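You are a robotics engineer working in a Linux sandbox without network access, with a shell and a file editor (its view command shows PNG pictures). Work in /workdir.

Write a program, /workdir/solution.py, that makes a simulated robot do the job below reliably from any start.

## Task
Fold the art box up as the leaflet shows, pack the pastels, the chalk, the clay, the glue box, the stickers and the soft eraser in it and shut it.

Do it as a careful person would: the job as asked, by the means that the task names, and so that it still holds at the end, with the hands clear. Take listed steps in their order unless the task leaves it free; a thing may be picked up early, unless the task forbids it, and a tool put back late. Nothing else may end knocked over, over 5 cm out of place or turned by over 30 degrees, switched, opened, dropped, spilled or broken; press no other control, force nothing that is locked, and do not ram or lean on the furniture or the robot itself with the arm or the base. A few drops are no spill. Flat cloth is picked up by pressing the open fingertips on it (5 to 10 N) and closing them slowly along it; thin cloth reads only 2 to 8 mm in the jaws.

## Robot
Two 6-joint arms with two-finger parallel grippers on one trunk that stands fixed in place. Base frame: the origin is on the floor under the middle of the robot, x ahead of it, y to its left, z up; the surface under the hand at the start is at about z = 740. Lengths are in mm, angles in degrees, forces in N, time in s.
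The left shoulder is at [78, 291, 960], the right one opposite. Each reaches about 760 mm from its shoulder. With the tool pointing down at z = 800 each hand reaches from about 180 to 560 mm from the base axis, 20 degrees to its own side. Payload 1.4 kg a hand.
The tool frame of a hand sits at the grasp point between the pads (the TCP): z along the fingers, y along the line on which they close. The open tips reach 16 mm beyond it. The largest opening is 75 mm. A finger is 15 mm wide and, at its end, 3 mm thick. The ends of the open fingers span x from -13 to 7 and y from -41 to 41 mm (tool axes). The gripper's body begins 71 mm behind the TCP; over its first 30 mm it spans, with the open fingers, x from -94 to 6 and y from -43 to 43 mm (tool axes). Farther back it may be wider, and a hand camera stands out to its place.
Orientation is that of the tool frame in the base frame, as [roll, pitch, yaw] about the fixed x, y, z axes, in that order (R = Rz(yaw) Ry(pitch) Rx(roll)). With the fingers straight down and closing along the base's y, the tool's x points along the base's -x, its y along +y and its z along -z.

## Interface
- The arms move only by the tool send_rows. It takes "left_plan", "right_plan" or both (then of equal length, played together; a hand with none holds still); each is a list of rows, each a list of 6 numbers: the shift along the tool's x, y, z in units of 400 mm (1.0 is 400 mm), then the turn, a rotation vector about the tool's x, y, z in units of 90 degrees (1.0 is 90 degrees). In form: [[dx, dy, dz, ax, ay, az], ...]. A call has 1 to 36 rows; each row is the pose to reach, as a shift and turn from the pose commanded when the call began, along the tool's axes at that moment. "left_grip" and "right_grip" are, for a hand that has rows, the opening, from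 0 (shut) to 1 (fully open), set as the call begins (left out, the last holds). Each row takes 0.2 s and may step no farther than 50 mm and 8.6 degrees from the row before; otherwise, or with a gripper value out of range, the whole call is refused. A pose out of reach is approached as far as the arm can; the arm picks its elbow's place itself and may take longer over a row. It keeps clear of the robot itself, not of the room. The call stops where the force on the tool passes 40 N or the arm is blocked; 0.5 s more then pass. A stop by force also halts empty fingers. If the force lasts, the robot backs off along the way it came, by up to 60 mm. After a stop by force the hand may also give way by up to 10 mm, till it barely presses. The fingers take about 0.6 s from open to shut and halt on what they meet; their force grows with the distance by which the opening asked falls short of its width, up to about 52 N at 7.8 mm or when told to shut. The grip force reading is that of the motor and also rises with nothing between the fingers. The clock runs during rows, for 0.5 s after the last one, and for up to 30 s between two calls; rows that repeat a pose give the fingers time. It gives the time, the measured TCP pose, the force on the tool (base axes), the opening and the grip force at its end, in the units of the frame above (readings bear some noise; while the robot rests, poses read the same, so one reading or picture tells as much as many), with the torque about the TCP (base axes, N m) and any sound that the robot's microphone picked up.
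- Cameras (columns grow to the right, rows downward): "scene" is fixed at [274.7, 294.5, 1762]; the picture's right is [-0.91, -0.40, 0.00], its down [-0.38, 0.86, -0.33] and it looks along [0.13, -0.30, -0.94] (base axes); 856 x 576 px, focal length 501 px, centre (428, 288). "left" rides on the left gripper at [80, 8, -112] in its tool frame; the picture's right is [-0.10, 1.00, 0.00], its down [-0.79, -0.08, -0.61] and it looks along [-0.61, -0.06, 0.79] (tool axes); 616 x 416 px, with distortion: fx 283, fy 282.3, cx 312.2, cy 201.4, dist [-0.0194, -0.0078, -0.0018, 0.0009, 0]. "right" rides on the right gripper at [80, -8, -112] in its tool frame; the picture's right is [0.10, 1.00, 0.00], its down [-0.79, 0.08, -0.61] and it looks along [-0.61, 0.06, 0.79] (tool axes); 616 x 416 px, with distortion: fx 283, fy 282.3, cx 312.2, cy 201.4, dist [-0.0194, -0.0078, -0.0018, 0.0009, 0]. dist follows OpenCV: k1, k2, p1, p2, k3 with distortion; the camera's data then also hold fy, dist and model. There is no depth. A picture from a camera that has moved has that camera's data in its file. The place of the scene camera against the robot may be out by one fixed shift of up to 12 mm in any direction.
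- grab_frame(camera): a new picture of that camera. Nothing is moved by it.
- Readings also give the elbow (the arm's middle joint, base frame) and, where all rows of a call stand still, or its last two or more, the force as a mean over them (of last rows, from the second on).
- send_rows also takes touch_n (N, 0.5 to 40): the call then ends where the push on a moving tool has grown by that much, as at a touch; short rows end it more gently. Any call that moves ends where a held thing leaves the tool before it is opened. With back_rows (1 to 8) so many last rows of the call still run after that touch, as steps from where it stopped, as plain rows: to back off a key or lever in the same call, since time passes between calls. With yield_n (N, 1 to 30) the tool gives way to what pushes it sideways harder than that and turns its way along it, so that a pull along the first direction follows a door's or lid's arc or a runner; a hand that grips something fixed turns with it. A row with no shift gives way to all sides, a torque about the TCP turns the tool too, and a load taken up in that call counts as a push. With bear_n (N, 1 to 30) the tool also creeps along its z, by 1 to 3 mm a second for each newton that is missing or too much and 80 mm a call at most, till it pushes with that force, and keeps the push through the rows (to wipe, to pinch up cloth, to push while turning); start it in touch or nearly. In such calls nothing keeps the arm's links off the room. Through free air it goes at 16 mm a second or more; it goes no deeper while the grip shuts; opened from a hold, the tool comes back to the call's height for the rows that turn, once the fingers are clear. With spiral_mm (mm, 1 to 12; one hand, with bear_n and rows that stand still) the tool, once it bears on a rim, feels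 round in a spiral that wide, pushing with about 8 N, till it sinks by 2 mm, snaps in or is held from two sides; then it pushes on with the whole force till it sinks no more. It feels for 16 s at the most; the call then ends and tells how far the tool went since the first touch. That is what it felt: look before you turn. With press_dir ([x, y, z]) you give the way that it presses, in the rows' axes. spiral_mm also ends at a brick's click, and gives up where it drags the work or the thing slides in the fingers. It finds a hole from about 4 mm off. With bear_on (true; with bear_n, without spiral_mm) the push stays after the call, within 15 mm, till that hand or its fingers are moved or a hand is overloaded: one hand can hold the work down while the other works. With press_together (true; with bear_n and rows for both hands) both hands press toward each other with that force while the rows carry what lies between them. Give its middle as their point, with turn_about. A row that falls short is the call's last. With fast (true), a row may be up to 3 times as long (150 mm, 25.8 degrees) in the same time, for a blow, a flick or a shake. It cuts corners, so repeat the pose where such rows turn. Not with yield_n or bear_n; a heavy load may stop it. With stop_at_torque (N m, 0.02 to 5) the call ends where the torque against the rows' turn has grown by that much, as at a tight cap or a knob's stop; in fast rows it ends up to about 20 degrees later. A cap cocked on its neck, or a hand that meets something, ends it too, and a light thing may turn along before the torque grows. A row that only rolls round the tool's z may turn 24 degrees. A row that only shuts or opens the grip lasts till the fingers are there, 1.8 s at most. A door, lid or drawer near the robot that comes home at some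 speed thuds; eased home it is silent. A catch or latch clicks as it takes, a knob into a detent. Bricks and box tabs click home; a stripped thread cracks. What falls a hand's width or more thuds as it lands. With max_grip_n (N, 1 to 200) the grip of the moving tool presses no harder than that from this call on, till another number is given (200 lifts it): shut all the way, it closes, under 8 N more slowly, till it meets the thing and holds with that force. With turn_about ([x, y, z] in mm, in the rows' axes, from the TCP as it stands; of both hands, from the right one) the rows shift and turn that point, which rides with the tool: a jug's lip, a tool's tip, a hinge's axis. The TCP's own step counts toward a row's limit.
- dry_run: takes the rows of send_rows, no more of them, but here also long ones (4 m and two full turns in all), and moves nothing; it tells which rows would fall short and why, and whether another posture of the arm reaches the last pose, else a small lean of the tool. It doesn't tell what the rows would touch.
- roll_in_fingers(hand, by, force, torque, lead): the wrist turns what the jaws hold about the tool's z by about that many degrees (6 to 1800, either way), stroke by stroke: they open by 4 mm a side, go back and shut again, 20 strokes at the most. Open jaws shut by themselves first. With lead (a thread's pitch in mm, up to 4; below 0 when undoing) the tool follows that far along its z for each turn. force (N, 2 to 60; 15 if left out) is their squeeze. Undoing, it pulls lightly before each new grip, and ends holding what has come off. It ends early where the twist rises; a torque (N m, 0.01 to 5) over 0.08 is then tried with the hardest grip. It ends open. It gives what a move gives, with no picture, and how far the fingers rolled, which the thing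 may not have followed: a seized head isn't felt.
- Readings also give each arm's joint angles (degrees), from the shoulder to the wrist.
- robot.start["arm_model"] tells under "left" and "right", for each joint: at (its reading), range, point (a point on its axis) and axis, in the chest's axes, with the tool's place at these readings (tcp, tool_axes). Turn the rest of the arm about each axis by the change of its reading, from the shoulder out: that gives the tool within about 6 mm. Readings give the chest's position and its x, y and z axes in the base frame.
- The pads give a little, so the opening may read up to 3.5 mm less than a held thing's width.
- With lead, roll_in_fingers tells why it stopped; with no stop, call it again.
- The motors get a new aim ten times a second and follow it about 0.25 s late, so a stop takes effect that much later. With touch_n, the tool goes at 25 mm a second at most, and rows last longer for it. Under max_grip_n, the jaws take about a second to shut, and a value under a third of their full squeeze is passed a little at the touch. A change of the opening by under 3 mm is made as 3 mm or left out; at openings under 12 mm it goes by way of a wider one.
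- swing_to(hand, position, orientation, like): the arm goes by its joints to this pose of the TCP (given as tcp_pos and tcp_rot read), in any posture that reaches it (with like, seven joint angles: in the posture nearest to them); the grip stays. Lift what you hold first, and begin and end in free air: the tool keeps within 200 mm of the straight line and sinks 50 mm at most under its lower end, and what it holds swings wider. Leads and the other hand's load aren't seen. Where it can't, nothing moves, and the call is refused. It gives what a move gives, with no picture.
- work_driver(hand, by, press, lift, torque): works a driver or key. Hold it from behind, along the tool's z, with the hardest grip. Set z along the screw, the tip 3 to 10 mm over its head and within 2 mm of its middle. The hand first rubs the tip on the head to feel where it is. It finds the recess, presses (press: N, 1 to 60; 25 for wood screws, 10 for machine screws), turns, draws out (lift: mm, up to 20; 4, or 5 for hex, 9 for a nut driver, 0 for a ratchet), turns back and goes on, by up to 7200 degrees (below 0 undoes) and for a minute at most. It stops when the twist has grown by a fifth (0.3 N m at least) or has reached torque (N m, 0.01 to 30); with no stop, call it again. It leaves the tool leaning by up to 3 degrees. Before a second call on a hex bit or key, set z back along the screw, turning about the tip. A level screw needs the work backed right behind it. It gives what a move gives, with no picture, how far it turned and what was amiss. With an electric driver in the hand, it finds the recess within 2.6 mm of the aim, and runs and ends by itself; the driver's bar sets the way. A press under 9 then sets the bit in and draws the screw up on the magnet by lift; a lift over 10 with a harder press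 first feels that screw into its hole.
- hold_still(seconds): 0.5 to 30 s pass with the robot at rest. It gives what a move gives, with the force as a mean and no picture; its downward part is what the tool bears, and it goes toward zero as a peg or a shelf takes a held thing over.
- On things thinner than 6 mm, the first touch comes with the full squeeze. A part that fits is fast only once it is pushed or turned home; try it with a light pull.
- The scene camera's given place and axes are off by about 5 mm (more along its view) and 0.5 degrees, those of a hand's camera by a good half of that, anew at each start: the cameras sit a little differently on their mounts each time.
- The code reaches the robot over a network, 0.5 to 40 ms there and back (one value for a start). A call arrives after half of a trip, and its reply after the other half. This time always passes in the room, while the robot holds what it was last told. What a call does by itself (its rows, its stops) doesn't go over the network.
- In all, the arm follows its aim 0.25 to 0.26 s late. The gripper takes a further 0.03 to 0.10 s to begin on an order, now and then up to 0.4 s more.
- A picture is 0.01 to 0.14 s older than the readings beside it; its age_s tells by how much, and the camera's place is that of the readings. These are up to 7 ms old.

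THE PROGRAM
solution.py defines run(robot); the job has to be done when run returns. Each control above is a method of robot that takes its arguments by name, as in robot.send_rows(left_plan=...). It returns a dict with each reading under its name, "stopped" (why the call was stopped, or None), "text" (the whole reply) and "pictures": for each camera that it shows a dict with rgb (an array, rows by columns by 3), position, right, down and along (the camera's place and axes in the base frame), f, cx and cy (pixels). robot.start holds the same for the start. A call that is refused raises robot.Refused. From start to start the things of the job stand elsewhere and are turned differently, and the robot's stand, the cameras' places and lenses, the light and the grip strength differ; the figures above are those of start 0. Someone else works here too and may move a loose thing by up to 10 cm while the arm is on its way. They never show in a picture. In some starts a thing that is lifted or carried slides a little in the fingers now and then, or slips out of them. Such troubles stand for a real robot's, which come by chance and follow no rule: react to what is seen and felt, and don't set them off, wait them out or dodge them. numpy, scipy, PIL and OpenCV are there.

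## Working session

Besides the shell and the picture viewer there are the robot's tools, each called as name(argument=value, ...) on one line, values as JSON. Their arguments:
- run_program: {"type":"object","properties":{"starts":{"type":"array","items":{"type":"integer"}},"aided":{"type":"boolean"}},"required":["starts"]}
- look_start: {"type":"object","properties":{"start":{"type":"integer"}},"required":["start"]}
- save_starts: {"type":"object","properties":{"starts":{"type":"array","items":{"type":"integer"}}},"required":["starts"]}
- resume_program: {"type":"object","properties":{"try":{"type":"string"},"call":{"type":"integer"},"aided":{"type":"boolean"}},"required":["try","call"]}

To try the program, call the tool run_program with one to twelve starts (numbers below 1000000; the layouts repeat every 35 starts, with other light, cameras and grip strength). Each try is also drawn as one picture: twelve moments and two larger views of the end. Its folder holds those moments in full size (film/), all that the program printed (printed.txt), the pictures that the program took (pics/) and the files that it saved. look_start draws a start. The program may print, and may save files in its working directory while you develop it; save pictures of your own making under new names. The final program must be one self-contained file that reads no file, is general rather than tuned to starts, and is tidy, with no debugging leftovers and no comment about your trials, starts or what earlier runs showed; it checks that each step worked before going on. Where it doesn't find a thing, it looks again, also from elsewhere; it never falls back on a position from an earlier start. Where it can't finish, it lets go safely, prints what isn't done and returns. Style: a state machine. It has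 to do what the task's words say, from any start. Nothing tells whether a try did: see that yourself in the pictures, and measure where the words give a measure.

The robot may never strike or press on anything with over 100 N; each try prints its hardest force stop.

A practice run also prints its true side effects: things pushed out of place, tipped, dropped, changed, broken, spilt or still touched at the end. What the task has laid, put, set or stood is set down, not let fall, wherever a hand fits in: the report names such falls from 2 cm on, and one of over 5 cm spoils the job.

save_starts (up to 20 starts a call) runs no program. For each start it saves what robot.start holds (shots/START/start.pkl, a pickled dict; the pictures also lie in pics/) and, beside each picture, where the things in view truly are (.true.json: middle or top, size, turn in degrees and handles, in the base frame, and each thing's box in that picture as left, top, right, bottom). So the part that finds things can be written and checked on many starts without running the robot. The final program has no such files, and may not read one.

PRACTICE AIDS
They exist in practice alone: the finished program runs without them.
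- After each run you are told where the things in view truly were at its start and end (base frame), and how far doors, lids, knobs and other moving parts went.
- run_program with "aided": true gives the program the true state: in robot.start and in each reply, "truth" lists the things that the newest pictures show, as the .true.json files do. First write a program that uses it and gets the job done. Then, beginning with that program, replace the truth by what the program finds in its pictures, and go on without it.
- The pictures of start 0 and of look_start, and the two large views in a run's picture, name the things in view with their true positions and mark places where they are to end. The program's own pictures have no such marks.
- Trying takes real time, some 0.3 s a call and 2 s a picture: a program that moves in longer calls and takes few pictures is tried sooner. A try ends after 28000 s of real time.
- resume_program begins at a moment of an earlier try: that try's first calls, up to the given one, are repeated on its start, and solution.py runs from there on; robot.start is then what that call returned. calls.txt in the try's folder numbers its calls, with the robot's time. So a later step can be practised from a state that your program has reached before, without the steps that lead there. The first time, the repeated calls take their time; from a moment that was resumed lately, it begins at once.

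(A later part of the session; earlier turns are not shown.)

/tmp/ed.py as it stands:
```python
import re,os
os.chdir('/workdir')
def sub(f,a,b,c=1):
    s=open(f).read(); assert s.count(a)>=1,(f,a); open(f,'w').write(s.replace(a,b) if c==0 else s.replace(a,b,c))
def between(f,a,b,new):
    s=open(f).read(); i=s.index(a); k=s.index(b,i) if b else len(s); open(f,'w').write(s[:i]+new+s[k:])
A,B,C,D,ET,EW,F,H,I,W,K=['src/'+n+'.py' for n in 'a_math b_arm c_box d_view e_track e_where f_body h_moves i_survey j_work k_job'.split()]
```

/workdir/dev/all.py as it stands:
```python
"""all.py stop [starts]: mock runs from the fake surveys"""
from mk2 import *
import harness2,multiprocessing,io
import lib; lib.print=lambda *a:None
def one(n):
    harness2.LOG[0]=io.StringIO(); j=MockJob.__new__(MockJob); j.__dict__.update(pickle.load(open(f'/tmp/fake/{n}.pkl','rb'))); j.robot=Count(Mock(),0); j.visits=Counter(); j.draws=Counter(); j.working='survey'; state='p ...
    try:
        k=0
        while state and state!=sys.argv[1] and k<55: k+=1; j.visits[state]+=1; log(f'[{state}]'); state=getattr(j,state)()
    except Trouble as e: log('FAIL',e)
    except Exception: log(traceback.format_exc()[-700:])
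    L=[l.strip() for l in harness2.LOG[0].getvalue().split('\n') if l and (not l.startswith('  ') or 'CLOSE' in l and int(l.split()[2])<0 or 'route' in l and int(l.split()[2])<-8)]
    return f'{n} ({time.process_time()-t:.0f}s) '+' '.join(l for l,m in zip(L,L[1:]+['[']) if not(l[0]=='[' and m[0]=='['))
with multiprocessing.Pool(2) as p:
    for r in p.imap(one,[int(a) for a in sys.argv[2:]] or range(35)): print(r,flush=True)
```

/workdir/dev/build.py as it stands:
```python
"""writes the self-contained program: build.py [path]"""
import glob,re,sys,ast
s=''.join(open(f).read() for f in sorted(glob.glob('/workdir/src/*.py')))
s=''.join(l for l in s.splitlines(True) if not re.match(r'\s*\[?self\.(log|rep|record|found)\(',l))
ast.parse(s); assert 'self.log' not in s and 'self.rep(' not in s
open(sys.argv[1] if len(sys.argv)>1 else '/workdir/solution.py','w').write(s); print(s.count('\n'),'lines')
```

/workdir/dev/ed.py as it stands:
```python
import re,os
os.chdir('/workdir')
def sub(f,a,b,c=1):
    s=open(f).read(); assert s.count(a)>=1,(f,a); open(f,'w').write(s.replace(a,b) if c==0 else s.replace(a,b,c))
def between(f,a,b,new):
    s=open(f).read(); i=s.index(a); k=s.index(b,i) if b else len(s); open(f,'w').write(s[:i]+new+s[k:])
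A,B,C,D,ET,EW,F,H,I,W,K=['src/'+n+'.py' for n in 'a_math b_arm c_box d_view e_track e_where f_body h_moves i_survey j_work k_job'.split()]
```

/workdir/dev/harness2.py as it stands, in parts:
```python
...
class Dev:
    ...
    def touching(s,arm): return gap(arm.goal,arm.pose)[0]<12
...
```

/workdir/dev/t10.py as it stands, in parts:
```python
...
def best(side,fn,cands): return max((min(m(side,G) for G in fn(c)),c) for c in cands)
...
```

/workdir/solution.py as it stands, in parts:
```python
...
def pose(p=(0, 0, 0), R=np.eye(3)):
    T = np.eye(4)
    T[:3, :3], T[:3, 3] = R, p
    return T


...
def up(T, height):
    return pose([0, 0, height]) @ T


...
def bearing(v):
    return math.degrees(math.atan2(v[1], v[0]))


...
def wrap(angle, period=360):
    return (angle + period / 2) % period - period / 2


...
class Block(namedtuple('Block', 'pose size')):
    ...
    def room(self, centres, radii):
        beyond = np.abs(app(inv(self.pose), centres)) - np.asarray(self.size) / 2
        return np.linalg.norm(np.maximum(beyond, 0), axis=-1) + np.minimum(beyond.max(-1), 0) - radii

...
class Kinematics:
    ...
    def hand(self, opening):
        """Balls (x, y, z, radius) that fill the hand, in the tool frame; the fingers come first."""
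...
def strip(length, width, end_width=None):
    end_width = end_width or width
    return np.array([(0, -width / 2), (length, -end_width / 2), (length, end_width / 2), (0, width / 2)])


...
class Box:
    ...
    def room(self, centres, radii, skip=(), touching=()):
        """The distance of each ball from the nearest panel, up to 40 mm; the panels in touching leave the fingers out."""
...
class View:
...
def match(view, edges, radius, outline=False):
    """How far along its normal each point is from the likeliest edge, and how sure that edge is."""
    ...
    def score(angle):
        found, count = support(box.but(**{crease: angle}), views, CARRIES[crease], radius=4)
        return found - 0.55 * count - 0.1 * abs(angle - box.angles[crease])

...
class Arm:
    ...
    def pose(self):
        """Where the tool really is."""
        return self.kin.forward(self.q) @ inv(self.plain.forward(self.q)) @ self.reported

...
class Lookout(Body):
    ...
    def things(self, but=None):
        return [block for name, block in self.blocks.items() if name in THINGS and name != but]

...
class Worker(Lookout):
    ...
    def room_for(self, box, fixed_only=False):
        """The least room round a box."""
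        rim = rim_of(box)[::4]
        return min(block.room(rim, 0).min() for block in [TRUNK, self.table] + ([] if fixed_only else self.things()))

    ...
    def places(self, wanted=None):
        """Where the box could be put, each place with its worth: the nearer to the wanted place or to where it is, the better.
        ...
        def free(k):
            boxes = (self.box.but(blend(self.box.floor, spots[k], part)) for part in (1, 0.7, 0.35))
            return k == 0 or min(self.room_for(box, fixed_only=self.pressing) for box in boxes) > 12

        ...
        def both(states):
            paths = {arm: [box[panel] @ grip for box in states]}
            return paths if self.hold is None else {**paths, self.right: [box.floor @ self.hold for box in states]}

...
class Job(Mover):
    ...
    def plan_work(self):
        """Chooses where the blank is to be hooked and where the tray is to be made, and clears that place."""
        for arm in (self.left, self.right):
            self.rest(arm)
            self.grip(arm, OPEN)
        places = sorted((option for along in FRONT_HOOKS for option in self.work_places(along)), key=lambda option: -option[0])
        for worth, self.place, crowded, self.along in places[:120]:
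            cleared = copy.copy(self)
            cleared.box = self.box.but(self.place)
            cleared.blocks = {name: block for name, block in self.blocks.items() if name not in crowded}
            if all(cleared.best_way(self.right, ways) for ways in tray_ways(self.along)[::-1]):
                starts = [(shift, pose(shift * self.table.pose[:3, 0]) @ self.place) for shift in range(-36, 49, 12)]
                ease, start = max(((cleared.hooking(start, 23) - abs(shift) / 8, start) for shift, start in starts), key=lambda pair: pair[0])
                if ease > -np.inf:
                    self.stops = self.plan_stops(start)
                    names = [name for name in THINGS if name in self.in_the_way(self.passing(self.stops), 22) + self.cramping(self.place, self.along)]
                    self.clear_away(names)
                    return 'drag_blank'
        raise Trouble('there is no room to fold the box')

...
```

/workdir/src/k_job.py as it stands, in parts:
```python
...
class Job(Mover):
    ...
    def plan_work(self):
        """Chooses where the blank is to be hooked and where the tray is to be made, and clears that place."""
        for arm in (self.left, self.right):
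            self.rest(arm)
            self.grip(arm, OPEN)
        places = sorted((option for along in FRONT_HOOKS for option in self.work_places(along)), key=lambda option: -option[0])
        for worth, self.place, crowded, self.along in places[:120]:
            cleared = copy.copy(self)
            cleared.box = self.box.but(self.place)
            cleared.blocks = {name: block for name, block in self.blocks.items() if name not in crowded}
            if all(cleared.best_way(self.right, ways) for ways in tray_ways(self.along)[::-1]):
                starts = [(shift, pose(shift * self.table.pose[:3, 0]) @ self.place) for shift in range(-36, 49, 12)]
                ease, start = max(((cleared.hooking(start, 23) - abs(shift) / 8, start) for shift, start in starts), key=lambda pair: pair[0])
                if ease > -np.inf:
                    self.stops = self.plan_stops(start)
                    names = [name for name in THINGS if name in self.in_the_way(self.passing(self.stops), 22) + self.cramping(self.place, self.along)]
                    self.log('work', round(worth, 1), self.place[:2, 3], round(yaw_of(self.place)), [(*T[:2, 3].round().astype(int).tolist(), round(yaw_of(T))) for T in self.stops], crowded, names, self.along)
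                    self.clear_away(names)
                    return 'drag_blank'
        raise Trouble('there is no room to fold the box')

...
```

```bash
cd /workdir; sed -n 1,60p src/a_math.py; sed -n 1,50p src/c_box.py; sed -n 40,100p src/e_where.py
```

```text
"""Folds the art box from its flat blank, packs six things in it and shuts it.

Lengths are in mm, angles in degrees and forces in N. A pose is a 4 x 4 matrix.
"""
import contextlib
import copy
import functools
import itertools
import math
import re
from collections import Counter, namedtuple

import cv2
import numpy as np
from scipy import ndimage, optimize
from scipy.spatial.transform import Rotation

# ---------------------------------------------------------------- geometry

DOWN = np.array([0.0, 0.0, -1.0])


def sin(angle):
    return np.sin(np.radians(angle))


def cos(angle):
    return np.cos(np.radians(angle))


def unit(v):
    v = np.asarray(v, float)
    return v / np.linalg.norm(v, axis=-1, keepdims=True)


def rotv(v):
    """The rotation matrix of a rotation vector in radians."""
    return cv2.Rodrigues(np.asarray(v, float))[0]


def logr(R):
    return Rotation.from_matrix(R).as_rotvec()


def Rx(angle):
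    return rotv([math.radians(angle), 0, 0])


def Ry(angle):
    return rotv([0, math.radians(angle), 0])


def Rz(angle):
    return rotv([0, 0, math.radians(angle)])


def pose(p=(0, 0, 0), R=np.eye(3)):
    T = np.eye(4)
    T[:3, :3], T[:3, 3] = R, p
    return T


# ---------------------------------------------------------------- the box

TABLE, CARD = 740.0, 2.8
Panel = namedtuple('Panel', 'parent hinge heading outline')


def strip(length, width, end_width=None):
    end_width = end_width or width
    return np.array([(0, -width / 2), (length, -end_width / 2), (length, end_width / 2), (0, width / 2)])


def flipped(outline):
    return outline[::-1] * [1, -1]


EAR = np.array([(0, -23.2), (59.9, -23.2), (59.9, 14.5), (39.9, 24.5), (0, 24.5)])
WING = np.array([(0, -75.5), (12.9, -71.8), (27.9, -56.4), (44.6, -26.8), (44.6, 57.8), (0, 75.3)])

# The box's frame lies in the middle of its floor, x across the box and y toward the lid. A panel's frame lies in
# the middle of its crease, u away from the crease, v along it and n toward the inside. Hinge and heading place the
# crease on the parent. The near side is the one toward the robot.
PANELS = {
    'floor': Panel(None, (0, 0), 0, rectangle(203, 173.2)),
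    'far': Panel('floor', (101.5, 0), 0, strip(52.8, 166.4)),
    'near': Panel('floor', (-101.5, 0), 180, strip(52.8, 166.4)),
    'far_front_ear': Panel('far', (26.4, -83.2), -90, EAR),
    'far_back_ear': Panel('far', (26.4, 83.2), 90, flipped(EAR)),
    'near_front_ear': Panel('near', (26.4, 83.2), 90, flipped(EAR)),
    'near_back_ear': Panel('near', (26.4, -83.2), -90, EAR),
    'front': Panel('floor', (0, -86.6), -90, strip(53.1, 203)),
    'top': Panel('front', (53.1, 0), 0, strip(6.8, 198)),
    'inner': Panel('top', (6.8, 0), 0, strip(50.1, 197.2, 191.4)),
    'back': Panel('floor', (0, 86.6), 90, strip(53.1, 203)),
    'lid': Panel('back', (53.1, 0), 0, strip(163.1, 194.2)),
    'flap': Panel('lid', (163.1, 0), 0, strip(45, 184.4, 160.6)),
    'far_wing': Panel('lid', (81.5, -97.1), -90, WING),
    'near_wing': Panel('lid', (81.5, 97.1), 90, flipped(WING)),
}


class Box:
    """Where the box's floor is and how far each crease is folded."""

    def __init__(self, floor, angles=()):
        self.floor = floor
        self.angles = {**dict.fromkeys(list(PANELS)[1:], 0.0), **dict(angles)}
        self.frames = {'floor': floor}

    shape = Box(on_table(*GRID[tuple(middle)], 0))
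    inner, outer = (footprint(shape, margin)[tuple(slice(k - half, k + half + 1) for k in middle)] for margin in (0, 30))
    kernel = (inner / inner.sum() - (outer ^ inner) / (outer ^ inner).sum()).astype(np.float32)
    for names in (['scene'], ['left'], ['right'], ['scene', 'left', 'right']):
        some = [view for view in views if view.camera.name in names]
        evidence, guesses = from_above(some, [view.blank for view in some])[0], []
        for yaw in range(-180, 180, 4):
            turned = cv2.warpAffine(kernel, cv2.getRotationMatrix2D((half, half), yaw, 1), kernel.shape)
            score = cv2.filter2D(evidence, -1, turned, borderType=cv2.BORDER_CONSTANT) * (GRID[..., 0] < 650)
            guesses.append((score.max(), *GRID.reshape(-1, 2)[score.argmax()], yaw))
        best = max(guesses)
        reverse = max(guess for guess in guesses if abs(wrap(guess[3] - best[3])) > 120)
        boxes += [Box(on_table(*guess[1:])) for guess in (best, reverse)]
    return sorted(boxes, key=lambda box: -sum(max(swivel(box, view, 10)[1], 0) for view in views))


def find_blank(views):
    """The flat blank, with the cameras calibrated on it; None if the pictures do not bear out any guess."""
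    for box in blank_guesses(views)[:4]:
        for view in views:
            view.camera.mount = np.zeros(6)
            if view.camera.arm:
                view.camera.arm.kin = Kinematics(view.camera.arm.side, 0 * ARM_DOUBT)
        for doubt in (10, 6, 3):
            box, sighted = calibrate(box, views, doubt)
        if len(sighted) > 0.6 * len(views):
            return box
    return None


class Table:
    """The table's front edge, the walls round the table and what stands on it."""
    LEAN = 0.3  # how far the leaflet leans back for each mm of its height

    def __init__(self, views, blank, things):
        wood, seen = from_above([view.only(1) for view in views], (view.like((0, 0), 0.15) for view in views))
        known = footprint(blank, 12)
        for block in things:
            known |= block.room(np.dstack([GRID, np.full(known.shape, block.pose[2, 3])]), 0) < 25
        votes = np.where(known, 0, (wood - 0.45) * np.minimum(seen, 1))
        self.pose = self.front_edge(votes, blank)
        x, y = np.moveaxis(app(inv(self.pose), np.dstack([GRID, 0 * seen]))[..., :2], -1, 0)
        bare = ndimage.binary_opening((wood * seen > 0.6) | (wood > 0.5) | known, np.ones((3, 3))) & (x > 0)
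        parts = ndimage.label(bare)[0]
        bare = parts == np.bincount(parts[parts > 0]).argmax()
        self.walls = []
        for across, normal in ((x, (1, 0, 0)), (y, (0, 1, 0)), (-y, (0, -1, 0))):
            end = np.percentile(across[bare], 99.9)
            beyond = (across > end + 10) & (across < end + 40) & (x > 0) & (seen > 0.5)
            if beyond.sum() > 100:
                self.walls.append((self.pose[:3, :3] @ normal, end + self.pose[:3, 3] @ self.pose[:3, :3] @ normal))
        clutter = ndimage.binary_opening(~bare & (x > 60) & (seen > 0.5), np.ones((17, 17)))
        self.clearance = CELL * np.float32(ndimage.distance_transform_edt(~clutter) - ndimage.distance_transform_edt(clutter))
        self.bare = bare

    @staticmethod
    def front_edge(votes, blank):
        """The frame, with x into the table, on the line ahead that has the most wood just behind it and the least just before."""
        near, best = np.linalg.norm(GRID - blank.floor[:2, 3], axis=-1) < 600, (-np.inf, None)
        for yaw in np.arange(-70, 70, 0.5):
            ahead = np.array([cos(yaw), sin(yaw)])
```

```bash
cd /workdir; awk 'length>128 && $0 !~ /self\.(log|rep)\(/ {print FILENAME":"FNR":"$0}' src/*.py | sed 's/^src\///'; grep -n "\.bare" dev/*.py | cut -c1-80 | head
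```

```text
a_math.py:144:        return app(self.pose, np.array(list(itertools.product(np.linspace(-0.5, 0.5, 7), np.linspace(-0.5, 0.5, 4), [0]))) * self.size)
e_track.py:172:    """The box, moved on the table to where its panels best cover what looks like card; at a larger scale farther and more roughly."""
e_track.py:177:    scores = sum(sample((view.card - 2 * view.like((0, 0), 0.15) - 0.5) * view.free, view.project(points)).sum(1) for view in views)
e_where.py:97:        """The frame, with x into the table, on the line ahead that has the most wood just behind it and the least just before."""
e_where.py:102:            score = np.correlate(np.histogram(GRID[near] @ ahead, depths, weights=votes[near])[0], np.repeat([-1, 1], 20), 'same')
e_where.py:165:    return Patch(view, np.vstack(cv2.findContours(near[labels].astype(np.uint8), cv2.RETR_EXTERNAL, cv2.CHAIN_APPROX_NONE)[0])[:, 0], scale)
e_where.py:188:    middle = optimize.least_squares(lambda x: misses([*x, 0], (size[1],) * 2 + size[2:]), point[:2], loss='soft_l1', max_nfev=8).x
e_where.py:203:    return any(abs(other.top() - block.bottom()) < 1 and other.room(block.pose[:3, 3] - [0, 0, block.size[2] / 2], 0) < 4 for other in blocks)
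e_where.py:217:    """A thing in one of the cells where, at about that height, amid the box and other blocks; None if it is not seen clearly."""
e_where.py:222:    peaks = sorted(np.argwhere((score > 0.12) & (score == cv2.dilate(score, np.ones((21, 21))))).tolist(), key=lambda k: -score[tuple(k)])
f_body.py:127:        own = np.linalg.norm(centres[..., hand, None, :] - centres[..., None, -3:, :], axis=-1) - radii[hand, None] - radii[-3:] - 5
f_body.py:172:            lifted, slack = arm.solve(np.array([up(pose(max(pull, 0) * inward) @ T @ pose([0, 0, -back]), height) for height, back, pull in moves]))
f_body.py:254:                return self.play({arm: path[min(done, len(path) - 1):] for arm, path in rows.items()}, openings, stride, turn, **options)
h_moves.py:85:    return [Way(-pitch / 6 - abs(spin) / 30, states, press_path(126, -65, hand_down(heading, pitch, 0, spin), 18), [0] * 4, hook)
h_moves.py:90:    """The hand that holds the near side, by slip nearer to its edge than planned, drags the blank between two places and folds it."""
h_moves.py:143:    way = [at(start, *first, shift=shift) for shift in ((0, -32, 40 + rolled / 4), (0, -30 + rolled / 8, -4 + rolled / 4), (0, 0, 0))]
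h_moves.py:156:FLAP_GRIPS = [pinch(32, v, slant, camera) for v, slant in ((-50, -40), (0, -20), (0, 0), (0, 20), (50, 40)) for camera in (1, -1)]
h_moves.py:247:    partner = [FRONT_HOLD] * (2 + len(LID_RAISING)) + [far] * len(LID_LOWERING) + [steep] * len(LID_TUCKING) + [far @ pose([0, 0, -35])]
h_moves.py:259:    """What the right hand has to do to make the tray, while the left holds it: for each step, the ways of which it needs one."""
h_moves.py:289:            found.append(Grasp(worth, tip_at(point, hand_down(turn, pitch, roll)), tip_at(point, hand_down(turn, pitch)), width))
h_moves.py:295:ALL_STANCES = [(pitch, spin, turn) for pitch in (-50, -42, -30, -15, 0, 18, 32, 42, 50, 60) for spin in (0, 20, -20, 50, -50, 70, -70, 90, -90)
h_moves.py:312:    """Where on its top a thing is best pressed to draw it along a way without tipping it, and by how much that may be missed."""
i_survey.py:84:                block = find_thing(name, self.table.crop(views, self.box), self.box, self.things(but=name), cells_near(before, 130))
i_survey.py:116:                shares.append(np.sqrt((np.linalg.norm(along[..., None] * rays[:, None] - balls, axis=-1) > radii + 12).all(1).sum() / count))
i_survey.py:130:        self.travel(arm, self.vantage(arm, np.mean([box.corners(name).mean(0) for box in states for name in ranges], 0), sights, shun), OPEN)
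i_survey.py:182:        """A thing that is near where it was: in these pictures or, after at least so many looks, in those of the nearer hand."""
i_survey.py:191:                block = find_thing(name, self.table.crop(views, self.box), self.box, self.things(but=name), near, before.pose[2, 3] - TABLE)
j_work.py:16:        self.go({self.left: steps(left_path, self.box.floor), self.right: steps(right_path, self.box.floor)}, openings, **options)
j_work.py:67:        """The poses of a hand that stays on one spot of the flat card as far as it can while the box goes through some places."""
j_work.py:69:            return any(abs(self.box[name][2, 2]) > 0.995 and outside(self.box.corners(name)[:, :2], app(self.box.floor, spot)) < -10
j_work.py:78:                margins = np.min([margins] + [self.margin(arm, up(poses, height), 0, skip=['partner']) for height in (0, 40)], 0)
j_work.py:90:        for goal, rows in ((place, {self.left: back, self.right: front}), (pose(place[:3, 3], here[:3, :3]), {self.right: front + (55,)})):
j_work.py:96:                return [blend(here, goal, lag * part) for part in parts[:count]], {arm: path[:count] for arm, path in poses.items()}
j_work.py:111:            on_top = (opening for opening in (OPEN, 50, 25) if self.table.depth(app(self.box.floor, [-opening / 2 - 4, 84, 0])) > 28)
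j_work.py:142:        return min(self.room_for(box), 40) / 5 + sum(min(block.room(rim * [1, 1, 0] + [0, 0, block.pose[2, 3]], 0).min() - 60, 0) / 4 for block in self.things())
j_work.py:157:        return [(self.leeway(self.box.but(T)) - gap(wanted, T) @ [0.1, 0.25] + min(self.table.depth(app(T, [0, 100, 0])) - 35, 0), T)
j_work.py:301:                return np.minimum(np.min([self.thing_margin(arm, up(poses, h), openings, name) for h in (0, height / 2, height)], 0), 8)
j_work.py:316:        others = [other.room for key, other in self.blocks.items() if key != name] + [functools.partial(self.box.room, skip=['floor'])]
j_work.py:380:        return [(0, spot.pose @ pose(R=Rz(yaw))) for spot in spots[:20] if self.plan_move(name, targets, spot) for yaw in (0, 180)]
j_work.py:411:            self.drag({arm: drag_path(pose(self.blocks[name].pose[:3, 3] - before.pose[:3, 3]) @ poses, DRAW_FORCE)}, checks=(4, 6))
j_work.py:456:        """Picks a thing up, after freeing it and bringing it nearer if need be. Gives the arm, the grasp and the target, or None."""
j_work.py:486:        """The best places (worth, pose) for a thing, clear of the box in these states: on the table, or else on another thing."""
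j_work.py:493:            worth = np.minimum(room, 40) / 4 - np.maximum(stretch(arm, spots), 70) / 10 - np.linalg.norm(spots - block.pose[:3, 3], axis=1) / 60
j_work.py:495:            found += [(worth[k], pose(spots[k], Rz(yaw))) for k in np.argsort(-worth)[:25] if room[k] > 20 for yaw in range(0, 360, 90)]
j_work.py:520:            ways = steps(list(ways[np.argsort(-np.minimum(self.margin(arm, ways, arm.opening, touching=()), 10), kind='stable')]))
k_job.py:128:        detours = [T for T in detours if self.table.depth(app(T, [0, 50, 0])) > 50 and self.table.room(app(T, rim), 0).min() > 10]
k_job.py:145:            slack = np.minimum(slack, np.max([self.right.solve(places[:, None] @ poses_of(way.path))[1].min(1) for way in ways], 0))
k_job.py:157:                worth += room / 6 - overhang / 10 - tight / 2 - along / 30 - gap(place, WORK_PLACE) @ [0.04, 0.2] - 4 * len(crowded)
k_job.py:163:        return [name for name in THINGS if name in self.blocks and self.blocks[name].room(app(place, low[:, :3]), low[:, 3]).min() < 14]
k_job.py:177:                ease, start = max(((cleared.hooking(start, 23) - abs(shift) / 8, start) for shift, start in starts), key=lambda pair: pair[0])
k_job.py:180:                    names = [name for name in THINGS if name in self.in_the_way(self.passing(self.stops), 22) + self.cramping(self.place, self.along)]
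k_job.py:241:            self.follow(left, [Box(about_far(turn), {'near': angle})['near'] @ SIDE_GRIP for turn, angle in ((10, 48), (23, 26))], stride=10)
k_job.py:359:        courses = [(-abs(flap) / 10, course(box.but(tilted(box.floor, 14), back=-3), dict(back=92, flap=flap), dict(back=30, flap=0), box.floor))
k_job.py:373:                    course(box, {'back': last, 'flap': -12 * (end > 150), wing: end}, {'back': 30, 'flap': 0, wing: let_go_at(end)}))
k_job.py:381:        courses = [((end - 150) / 3 + last / 10, course(placed(self.box), dict(back=last, flap=end), dict(back=30, flap=let_go_at(end))))
k_job.py:397:            self.blocks.update({name: Block(self.box.floor @ back @ block.pose, block.size) for name, block in contents.items()})
k_job.py:402:        """The places (worth, pose) in the box for a thing: its own, or if that is taken or spare ones are wanted, any that is free."""
k_job.py:413:                other.room(spot.outline(), 0).min() > (3 if other.top() < spot.bottom() + 2 else clearance) for other in others.values())]
k_job.py:427:        return block is not None and self.inside(block) and (lies_flat(block, self.things(but=name)) or block.top() < TABLE + 36)
dev/plan.py:6:    for c in GRID[j.table.bare][::1]: cv2.circle(im,tuple(px(c)),1
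```

```bash
cd /workdir/dev; cat > wrapl.py <<'EOF'
"""breaks long lines inside brackets; the code stays the same"""
import io,tokenize,ast,textwrap,re
LIMIT=120
def once(src,skip):
    lines=src.split('\n'); toks=list(tokenize.generate_tokens(io.StringIO(src).readline))
    stack=[]; cands={}; prev=None; start={}
    for t in toks:
        r,c=t.start
        if t.type in (tokenize.NL,tokenize.NEWLINE,tokenize.INDENT,tokenize.DEDENT): prev=None; continue
        if prev is not None and t.type!=tokenize.COMMENT and len(lines[r-1])>LIMIT and lines[r-1][c-1]==' ':
            kind=0 if t.string=='for' else 0.5 if prev.string==',' else 0.2 if t.string in('if','else','and','or') else 1 if t.string in('+','-','|','&') and prev.string not in '(,[=*/' else 2.5 if t.string in('*','/','@','<','>') else None
            if prev.string==',' and stack and stack[-1][2]: kind=None
            if kind is not None: cands.setdefault(r,[]).append((c,len(stack),kind,stack[-1][1] if stack else None,t.string))
        if t.string=='for' and stack: stack[-1][2]=True
        if t.string=='in' and stack: stack[-1][2]=False
        if t.type==tokenize.OP and t.string in '([{': stack.append([r,c+1,False])
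        if t.type==tokenize.OP and t.string in ')]}': stack.pop()
        prev=t
    for r,l in enumerate(lines,1):
        if len(l)<=LIMIT or l in skip: continue
        ind=len(l)-len(l.lstrip())
        if re.match(r'\s*""".*"""$',l) or re.match(r'\s*"""',l) :
            whole=l.rstrip().endswith('"""') and l.count('"""')==2
            body=textwrap.wrap(l.strip()[:-3] if whole else l.strip(),LIMIT-ind)
            lines[r-1:r]=[' '*ind+b for b in body]+[' '*ind+'"""']*whole; return '\n'.join(lines)
        if l.lstrip().startswith('#'):
            lines[r-1:r]=[' '*ind+'# '+b for b in textwrap.wrap(l.strip()[2:],LIMIT-ind-2)]; return '\n'.join(lines)
        if '  # ' in l and len(l.split('  # ')[0])<=LIMIT and r not in cands.get('x',()):
            code,com=l.split('  # '); lines[r-1:r]=[' '*ind+'# '+com,code]; return '\n'.join(lines)
        opts=[]
        for c,depth,kind,col,s in cands.get(r,[]):
            if depth==0:
                m=re.match(r'\s*(return |yield |[\w., \[\]]+ [-+|]?= |if |elif )',l)
                if not m or c<m.end()+10 or l.rstrip()[-1] in ',([' or lines[r][:ind+8].strip()=='' and not l.rstrip().endswith(':') and lines[r].strip(): continue
                col=m.end()+1+4*(m[1]=='if '); colon=l.endswith(':')
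                new=[l[:m.end()]+'('+l[m.end():c].rstrip(),' '*col+(l[c:-1]+'):' if colon else l[c:]+')')]
            else: new=[l[:c].rstrip(),' '*col+l[c:]]
            if max(map(len,new))<=LIMIT: opts.append((depth*1.2+kind+(0.6 if depth==0 else 0)+abs(len(new[0])-len(new[1]))/60+(len(new[1].strip())<14)*2,new))
        if not opts: skip.add(l); continue
        lines[r-1:r]=min(opts)[1]; return '\n'.join(lines)
def norm(src):
    t=ast.parse(src)
    for n in ast.walk(t):
        if isinstance(n,ast.Expr) and isinstance(n.value,ast.Constant) and isinstance(n.value.value,str): n.value.value=' '.join(n.value.value.split())
    return ast.dump(t)
def wrap_lines(src):
    skip=set(); ref=norm(src)
    while (new:=once(src,skip)): src=new
    assert norm(src)==ref
    return src,skip
EOF
python3 - <<'EOF'
from ed import *
sub(EW,"        self.bare = bare\n","")
sub(K,"for worth, self.place, crowded, self.along in places[:120]:","for _, self.place, crowded, self.along in places[:120]:")
sub(K,"self.log('work', round(worth, 1), ","self.log('work', ")
sub(W,'''        return min(self.room_for(box), 40) / 5 + sum(min(block.room(rim * [1, 1, 0] + [0, 0, block.pose[2, 3]], 0).min() - 60, 0) / 4 for block in self.things())
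''','''        rooms = [block.room(rim * [1, 1, 0] + [0, 0, block.pose[2, 3]], 0).min() for block in self.things()]
        return min(self.room_for(box), 40) / 5 + sum(min(room - 60, 0) / 4 for room in rooms)
''')
sub('dev/build.py',"ast.parse(s);","import wrapl; s,left=wrapl.wrap_lines(s); print(*left,sep='\\n')\nast.parse(s);")
EOF
cp ../solution.py /tmp/before.py; time python3 build.py; diff /tmp/before.py ../solution.py | grep '^>' | cut -c3- | awk 'NR%3==1 || 1' | head -120
```

```text
        The fingers may meet the panels in touching, and with the floor the table; what is in skip does not count at all.
2981 lines
        return app(self.pose, np.array(list(itertools.product(np.linspace(-0.5, 0.5, 7),
                                                              np.linspace(-0.5, 0.5, 4), [0]))) * self.size)
        spread = np.multiply.outer(opening,
                                   (np.arange(len(hand)) < FINGER_BALLS)[:, None] * np.sign(hand[:, :3]) * [0, 0.5, 0])
        """The distance of each ball from the nearest panel, up to 40 mm; the panels in touching leave the fingers out.
        """
        # 1 on lit card, -1 on wood
        self.blank = (self.card * np.clip(light / 0.15 + 1, 0, 1) - wood).astype(np.float16)
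        flat = (np.stack(np.meshgrid(np.arange(1.5, width, 4), np.arange(1.5, height, 4)), -1)
                - self.centre) / self.focal
        box = box.but(box.floor @ twist(step[:6]), **{name: box.angles[name] + step[6 + j]
                                                      for j, name in enumerate(creases)})
    """The box, moved on the table to where its panels best cover what looks like card; at a larger scale farther and
    more roughly.
    """
    scores = sum(sample((view.card - 2 * view.like((0, 0), 0.15) - 0.5) * view.free, view.project(points)).sum(1)
                 for view in views)
    """The turn of a view's camera that best puts card within the flat blank's outline and wood beyond it, and its
    score.
    """
        rows = [root @ untwist(inv(floor @ seen) @ view.expected(*values[view.camera]))
                for view, seen, root in sightings]
        return np.concatenate([row / (1 + row @ row / 30) ** 0.35 for row in rows]
                              + [x[3:] / sigmas, (x[:3] - start[:3]) / 50])
                  np.ravel([np.r_[camera.mount, camera.arm.kin.errors if camera.arm else 0 * ARM_DOUBT]
                            for camera in cameras])]
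    inner, outer = (footprint(shape, margin)[tuple(slice(k - half, k + half + 1) for k in middle)]
                    for margin in (0, 30))
        self.clearance = CELL * np.float32(ndimage.distance_transform_edt(~clutter)
                                           - ndimage.distance_transform_edt(clutter))
        """The frame, with x into the table, on the line ahead that has the most wood just behind it and the least just
        before.
        """
            score = np.correlate(np.histogram(GRID[near] @ ahead, depths, weights=votes[near])[0],
                                 np.repeat([-1, 1], 20), 'same')
        room = (self.clearance[cells[..., 0], cells[..., 1]]
                + self.LEAN * np.clip(centres[..., 2] - radii - TABLE, 0, 100))
    patches = cv2.morphologyEx(cv2.morphologyEx(mask, cv2.MORPH_CLOSE, np.ones((size, size))),
                               cv2.MORPH_OPEN, np.ones((3, 3)))
    near = ((np.linalg.norm(middles - view.project(point), axis=1) < (length / 2 + 20) * scale)
            & (areas > 60) & (areas < 9000))
    return Patch(view, np.vstack(cv2.findContours(near[labels].astype(np.uint8), cv2.RETR_EXTERNAL,
                                                  cv2.CHAIN_APPROX_NONE)[0])[:, 0], scale)
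    """How badly a thing of this size that lies at the height of a point fits the patches, and the thing as it fits
    best.
    """
        sight = cv2.erode(in_sight(view, point + [0, 0, size[2] / 2], box, blocks),
                          np.ones((int(2 * scale) * 2 + 7,) * 2))
        gaps = [((view.project(corners) @ COMPASS).max(0) - reach, whole, scale)
                for view, reach, whole, scale in shapes]
    middle = optimize.least_squares(lambda x: misses([*x, 0], (size[1],) * 2 + size[2:]),
                                    point[:2], loss='soft_l1', max_nfev=8).x
    return any(abs(other.top() - block.bottom()) < 1
               and other.room(block.pose[:3, 3] - [0, 0, block.size[2] / 2], 0) < 4 for other in blocks)
    """A thing in one of the cells where, at about that height, amid the box and other blocks; None if it is not seen
    clearly.
    """
    peaks = sorted(np.argwhere((score > 0.12) & (score == cv2.dilate(score, np.ones((21, 21))))).tolist(),
                   key=lambda k: -score[tuple(k)])
        return View(camera, picture if self.mirror == 1 else reflected(picture),
                    [np.concatenate(part) for part in zip(*balls)])
        own = np.linalg.norm(centres[..., hand, None, :] - centres[..., None, -3:, :],
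                             axis=-1) - radii[hand, None] - radii[-3:] - 5
            room = self.room(arm, q[reached], np.broadcast_to(opening, margin.shape)[reached],
                             box, other, touching, skip)
        """Postures that lead to the goal through free air, and by how much they keep clear; skip rules out the
        likeliest.
        """
            lifted, slack = arm.solve(np.array([up(pose(max(pull, 0) * inward) @ T @ pose([0, 0, -back]), height)
                                                for height, back, pull in moves]))
                self.play({arm: commands}, {} if opening is None
                          else {arm: opening}, 49 if arm.load is None else 26, 8.4)
                call[arm.name + '_plan'] = [np.r_[T[:3, 3] / 400, logr(T[:3, :3]) / (np.pi / 2)].tolist()
                                            for T in shifts]
                arm.holding = (openings.get(arm, 0) == 0
                               and (arm.holding or openings.get(arm) == 0) and arm.opening > 0.7)
                    arm.command = blend(row, before,
                                        min((np.float32(short.groups()[1:]) / (gap(before, row) + 1)).max(), 1))
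                return self.play({arm: path[min(done, len(path) - 1):] for arm, path in rows.items()},
                                 openings, stride, turn, **options)
    return [Way(-pitch / 6 - abs(spin) / 30, states,
                press_path(126, -65, hand_down(heading, pitch, 0, spin), 18), [0] * 4, hook)
    """The hand that holds the near side, by slip nearer to its edge than planned, drags the blank between two places
    and folds it.
    """
        return Step(tip_at(edge + [clear * out, 0, 0], R, point),
                    (-force * sin(turn) * out, 0, force * cos(turn)), point)
    way = [at(start, *first, shift=shift)
           for shift in ((0, -32, 40 + rolled / 4), (0, -30 + rolled / 8, -4 + rolled / 4), (0, 0, 0))]
    return [(way, 60)] + [([at(90, roll, lean, w, 7)], w)
                          for roll, lean, w in ((120, 0, 56), (135, -8, 50), (150, -14, 42))]
FLAP_GRIPS = [pinch(32, v, slant, camera)
              for v, slant in ((-50, -40), (0, -20), (0, 0), (0, 20), (50, 40)) for camera in (1, -1)]
# the back wall's and the lid's angles, the fingertips' distance from the lid's crease and from its face, their lean and
# push
LID_LOWERING = ((90, 22, 75, 4, 55, 1.8), (90, 35, 85, 4, 52, 1.9),
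                (90, 50, 100, 4, 46, 1.9), (90, 63, 112, 3, 40, 1.9))
    stages = [(box.angles['back'], 0, 145, 22, 60, 0), *LID_RAISING,
              *LID_LOWERING, *LID_TUCKING, (90, 90, 118, 2, 35, 0)]
    partner = ([FRONT_HOLD] * (2 + len(LID_RAISING)) + [far] * len(LID_LOWERING)
               + [steep] * len(LID_TUCKING) + [far @ pose([0, 0, -35])])
        ways.append(Way(-abs(heading) / 4, states, [Step(path[0].pose @ pose([0, 0, -45]))] + path,
                        [0] * len(states), partner))
    """What the right hand has to do to make the tray, while the left holds it: for each step, the ways of which it
    needs one.
    """
             sum([path for path, _ in roll_paths(tray)], [])
             + [clamp_step(29, -13), clamp_step(36)], front_hook_path(along)]
    swept = np.vstack([np.c_[app(T, hand[:, :3]), hand[:, 3]]
                       for ways in tray_ways(along)[:4] for T in poses_of(ways[0].path)])
    for turn, pitch, roll in itertools.product((0, 90, 180, 270), (0, -12, 12, -24, 24, -34, 34, -43, 43),
                                               (0, -7, 7, -14, 14)):
            found.append(Grasp(worth, tip_at(point, hand_down(turn, pitch, roll)),
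                               tip_at(point, hand_down(turn, pitch)), width))
# How the fingers may stand on something: how far they point away from the shoulder, the hand's spin, and the lean's
# bearing.
ALL_STANCES = [(pitch, spin, turn) for pitch in (-50, -42, -30, -15, 0, 18, 32, 42, 50, 60)
               for spin in (0, 20, -20, 50, -50, 70, -70, 90, -90)
               # the others slip
               for turn in (0, 15, -15, 30, -30, 45, -45, 60, -60) if abs(pitch) < 45 or abs(spin) == 90]
real	0m5.769s
user	0m5.639s
sys	0m0.128s
```

```bash
cd /workdir; awk 'length>120 && ($0 ~ /"""/ || $0 ~ /# / || $0 ~ /^ *The /) {print FILENAME":"FNR":"$0}' src/*.py | sed 's/^src\///' | cut -c1-175
```

```text
c_box.py:70:        """The distance of each ball from the nearest panel, up to 40 mm; the panels in touching leave the fingers out."""
d_view.py:62:        self.blank = (self.card * np.clip(light / 0.15 + 1, 0, 1) - wood).astype(np.float16)  # 1 on lit card, -1 on wood
e_track.py:172:    """The box, moved on the table to where its panels best cover what looks like card; at a larger scale farther and more roughly."""
e_track.py:182:    """The turn of a view's camera that best puts card within the flat blank's outline and wood beyond it, and its score."""
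e_where.py:96:        """The frame, with x into the table, on the line ahead that has the most wood just behind it and the least just before."""
e_where.py:168:    """How badly a thing of this size that lies at the height of a point fits the patches, and the thing as it fits best."""
e_where.py:216:    """A thing in one of the cells where, at about that height, amid the box and other blocks; None if it is not seen clearly."""
f_body.py:123:        The fingers may meet the panels in touching, and with the floor the table; what is in skip does not count at all.
f_body.py:160:        """Postures that lead to the goal through free air, and by how much they keep clear; skip rules out the likeliest."""
h_moves.py:90:    """The hand that holds the near side, by slip nearer to its edge than planned, drags the blank between two places and folds it."""
h_moves.py:221:# the back wall's and the lid's angles, the fingertips' distance from the lid's crease and from its face, their lean and push
h_moves.py:259:    """What the right hand has to do to make the tray, while the left holds it: for each step, the ways of which it needs one."""
h_moves.py:293:# How the fingers may stand on something: how far they point away from the shoulder, the hand's spin, and the lean's bearing.
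h_moves.py:296:               for turn in (0, 15, -15, 30, -30, 45, -45, 60, -60) if abs(pitch) < 45 or abs(spin) == 90]  # the others slip
h_moves.py:312:    """Where on its top a thing is best pressed to draw it along a way without tipping it, and by how much that may be missed."""
h_moves.py:313:    lead = 0.9 * block.size[2] * unit(way) @ block.pose[:3, :2]  # so far ahead of the fingers the thing bears on the table
i_survey.py:80:        """Finds again the things on the table that some pictures show to have been moved, and tells whether there are any."""
i_survey.py:99:        """A pose, unlike those of the views in shun, from which the hand's camera sees the most of something round a point.
i_survey.py:182:        """A thing that is near where it was: in these pictures or, after at least so many looks, in those of the nearer hand."""
i_survey.py:197:        """The things of these names that are found in the cells where, looking from more places while one is missing."""
j_work.py:37:        """Goes to a pose close by and takes out what the arm's friction leaves it short by; gives the shift that this took."""
j_work.py:62:        """The margins of the commands that draw something through some poses, and of the joints as the hand is lifted off."""
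j_work.py:67:        """The poses of a hand that stays on one spot of the flat card as far as it can while the box goes through some places."""
j_work.py:146:        """Where the box could be put, each place with its worth: the nearer to the wanted place or to where it is, the better.
j_work.py:331:        """The best way (arm, where the thing ends, the hand's poses) to draw a thing toward where it can be picked up, or None.
j_work.py:372:        """Free places (worth, pose) close by, to which one hand can shift a thing so that it can be taken on to a target."""
j_work.py:457:        """Picks a thing up, after freeing it and bringing it nearer if need be. Gives the arm, the grasp and the target, or None."""
j_work.py:487:        """The best places (worth, pose) for a thing, clear of the box in these states: on the table, or else on another thing."""
k_job.py:139:        """The places for making the tray, with the front wall hooked there: (worth, place, things in the way, along)."""
k_job.py:199:        """How easily the hands can take the blank up where its floor is and carry it to the work place; -inf if not at all."""
k_job.py:232:        """The right hand holds the far side down; the left takes the near side and turns the blank up, which creases both."""
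k_job.py:402:        """The places (worth, pose) in the box for a thing: its own, or if that is taken or spare ones are wanted, any that is free."""
```

```bash
cd /workdir/dev; cat > e13.py <<'EOF'
from ed import *
for f,a,b in [
(C,"The distance of each ball from the nearest panel, up to 40 mm; the panels in touching leave the fingers out.","Each ball's distance from the nearest panel, up to 40 mm; the fingers may meet those in touching."),
(ET,"The box, moved on the table to where its panels best cover what looks like card; at a larger scale farther and more roughly.","The box, moved to where its panels best cover what looks like card; a larger scale seeks farther."),
(ET,"The turn of a view's camera that best puts card within the flat blank's outline and wood beyond it, and its score.","The camera's turn that best puts card within the flat blank's outline and wood beyond it, and its score."),
(EW,"The frame, with x into the table, on the line ahead that has the most wood just behind it and the least just before.","The frame, with x into the table, on the line with the most wood behind it and the least before it."),
(EW,"How badly a thing of this size that lies at the height of a point fits the patches, and the thing as it fits best.","How badly a thing of this size at the height of a point fits the patches, and the thing as it fits best."),
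(EW,"A thing in one of the cells where, at about that height, amid the box and other blocks; None if it is not seen clearly.","A thing in one of the cells where, at about that height, amid the box and blocks; None if not seen clearly."),
(F,"The fingers may meet the panels in touching, and with the floor the table; what is in skip does not count at all.","The fingers may meet the panels in touching, and with the floor the table; what is in skip does not count."),
(F,"Postures that lead to the goal through free air, and by how much they keep clear; skip rules out the likeliest.","Postures that lead to the goal through free air, and how well they keep clear; skip rules out the first."),
(H,"The hand that holds the near side, by slip nearer to its edge than planned, drags the blank between two places and folds it.","The hand drags the blank between two places by its near side and folds that; its grip may be off by slip."),
(H,"# the back wall's and the lid's angles, the fingertips' distance from the lid's crease and from its face, their lean and push","# the back wall's and the lid's angles, the fingertips' distance from the lid's crease and face, their lean and push"),
(H,"What the right hand has to do to make the tray, while the left holds it: for each step, the ways of which it needs one.","For each step of making the tray, the ways of which the right hand needs one while the left holds the floor."),
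(H,"# How the fingers may stand on something: how far they point away from the shoulder, the hand's spin, and the lean's bearing.","# How the fingers may stand on something: their lean away from the shoulder, the hand's spin and the lean's bearing.\n# At a great lean only the fingers' flat side grips."),
(H,"  # the others slip",""),
(H,"Where on its top a thing is best pressed to draw it along a way without tipping it, and by how much that may be missed.","Where to press on a thing to draw it along a way without tipping it, and by how much that may be missed."),
(H,"# so far ahead of the fingers the thing bears on the table","# how far ahead of the fingers it bears on the table"),
(I,"Finds again the things on the table that some pictures show to have been moved, and tells whether there are any.","Finds again the things on the table that some pictures show to have moved; tells whether there are any."),
(I,"A pose, unlike those of the views in shun, from which the hand's camera sees the most of something round a point.","A pose, unlike those of the views in shun, from which the hand's camera best sees something round a point."),
(I,"A thing that is near where it was: in these pictures or, after at least so many looks, in those of the nearer hand.","A thing that is near where it was, from these pictures and at least so many looks of the nearer hand."),
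(I,"The things of these names that are found in the cells where, looking from more places while one is missing.","These things as they are found in the cells where, looking from more places while one is missing."),
(W,"Goes to a pose close by and takes out what the arm's friction leaves it short by; gives the shift that this took.","Goes to a pose close by and makes up for the arm's friction; gives the shift that this took."),
(W,"The margins of the commands that draw something through some poses, and of the joints as the hand is lifted off.","The joints' margins while a hand draws something through some poses, and as it is lifted off."),
(W,"The poses of a hand that stays on one spot of the flat card as far as it can while the box goes through some places.","The poses of a hand that stays on one spot of the card, as far as it can, through some places of the box."),
(W,"Where the box could be put, each place with its worth: the nearer to the wanted place or to where it is, the better.","The places (worth, pose) for the box: the nearer to the wanted place or to where it is, the better."),
(W,"The best way (arm, where the thing ends, the hand's poses) to draw a thing toward where it can be picked up, or None.","The best way (arm, the thing at its end, the hand's poses) to draw a thing to where it can be picked up."),
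(W,"Free places (worth, pose) close by, to which one hand can shift a thing so that it can be taken on to a target.","Free places (worth, pose) close by, to which a thing can be shifted so as to be taken on to a target."),
(W,"Picks a thing up, after freeing it and bringing it nearer if need be. Gives the arm, the grasp and the target, or None.","Picks a thing up, freeing it and bringing it nearer if need be. Gives arm, grasp and target, or None."),
(W,"The best places (worth, pose) for a thing, clear of the box in these states: on the table, or else on another thing.","The best places (worth, pose) for a thing, clear of these boxes: on the table, or else on another thing."),
(K,"The places for making the tray, with the front wall hooked there: (worth, place, things in the way, along).","The places (worth, pose, things in the way, along) for making the tray, with its front hooked at along."),
(K,"How easily the hands can take the blank up where its floor is and carry it to the work place; -inf if not at all.","How easily the hands can take the blank up at a place and carry it to the work place; -inf if not at all."),
(K,"The right hand holds the far side down; the left takes the near side and turns the blank up, which creases both.","The right hand holds the far side down; the left turns the blank up by the near side, which creases both."),
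(K,"The places (worth, pose) in the box for a thing: its own, or if that is taken or spare ones are wanted, any that is free.","The places (worth, pose) in the box for a thing: its own, or else (and with spare) any that is free."),
]: sub(f,a,b)
EOF
python3 e13.py; python3 build.py; grep -n '^ *"""$' ../solution.py | wc -l; cp ../solution.py ../bak/solution_081.py; python3 mk2.py -; timeout 560 python3 all.py - 10 16 24 3 2>&1 | tail -8 | cut -c1-220
```

```text
2932 lines
15
10 (70s) [plan_work] work [415. -82.] -20 [(389, -160, -6), (415, -82, -20)] {'pastels', 'clay'} ['clay'] 0 CARRY depth 207 205 205 top 79 [drag_blank] drag 9 2 [ 389. -160.] -6 [drag_blank] drag 9 2 [415. -82.] -20 [hoo
16 (76s) [plan_work] work [415. -82.] -20 [(427, -82, -20)] {'soft eraser', 'pastels'} ['pastels', 'soft eraser'] 0 CARRY depth 119 119 135 top 79 CARRY depth 53 53 135 top 79 [drag_blank] drag 9 2 [424. -90.] -10 [drag_
24 (35s) [plan_work] work [415. -50.] -20 [(415, -50, -20)] {'pastels', 'chalk'} ['pastels', 'chalk'] 60 CARRY depth 96 96 155 top 79 CARRY depth 199 115 115 top 79 [drag_blank] drag 9 2 [415. -50.] -20 [hook_side] plan 
3 (73s) [plan_work] work [400. -34.] -15 [(400, -34, -15)] {'chalk'} ['chalk'] 0 CARRY depth 345 205 205 top 80 [drag_blank] drag 9 2 [396. -42.] -2 [drag_blank] drag 9 2 [400. -34.] -15 [hook_side] plan 7 [front_ears] p
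```

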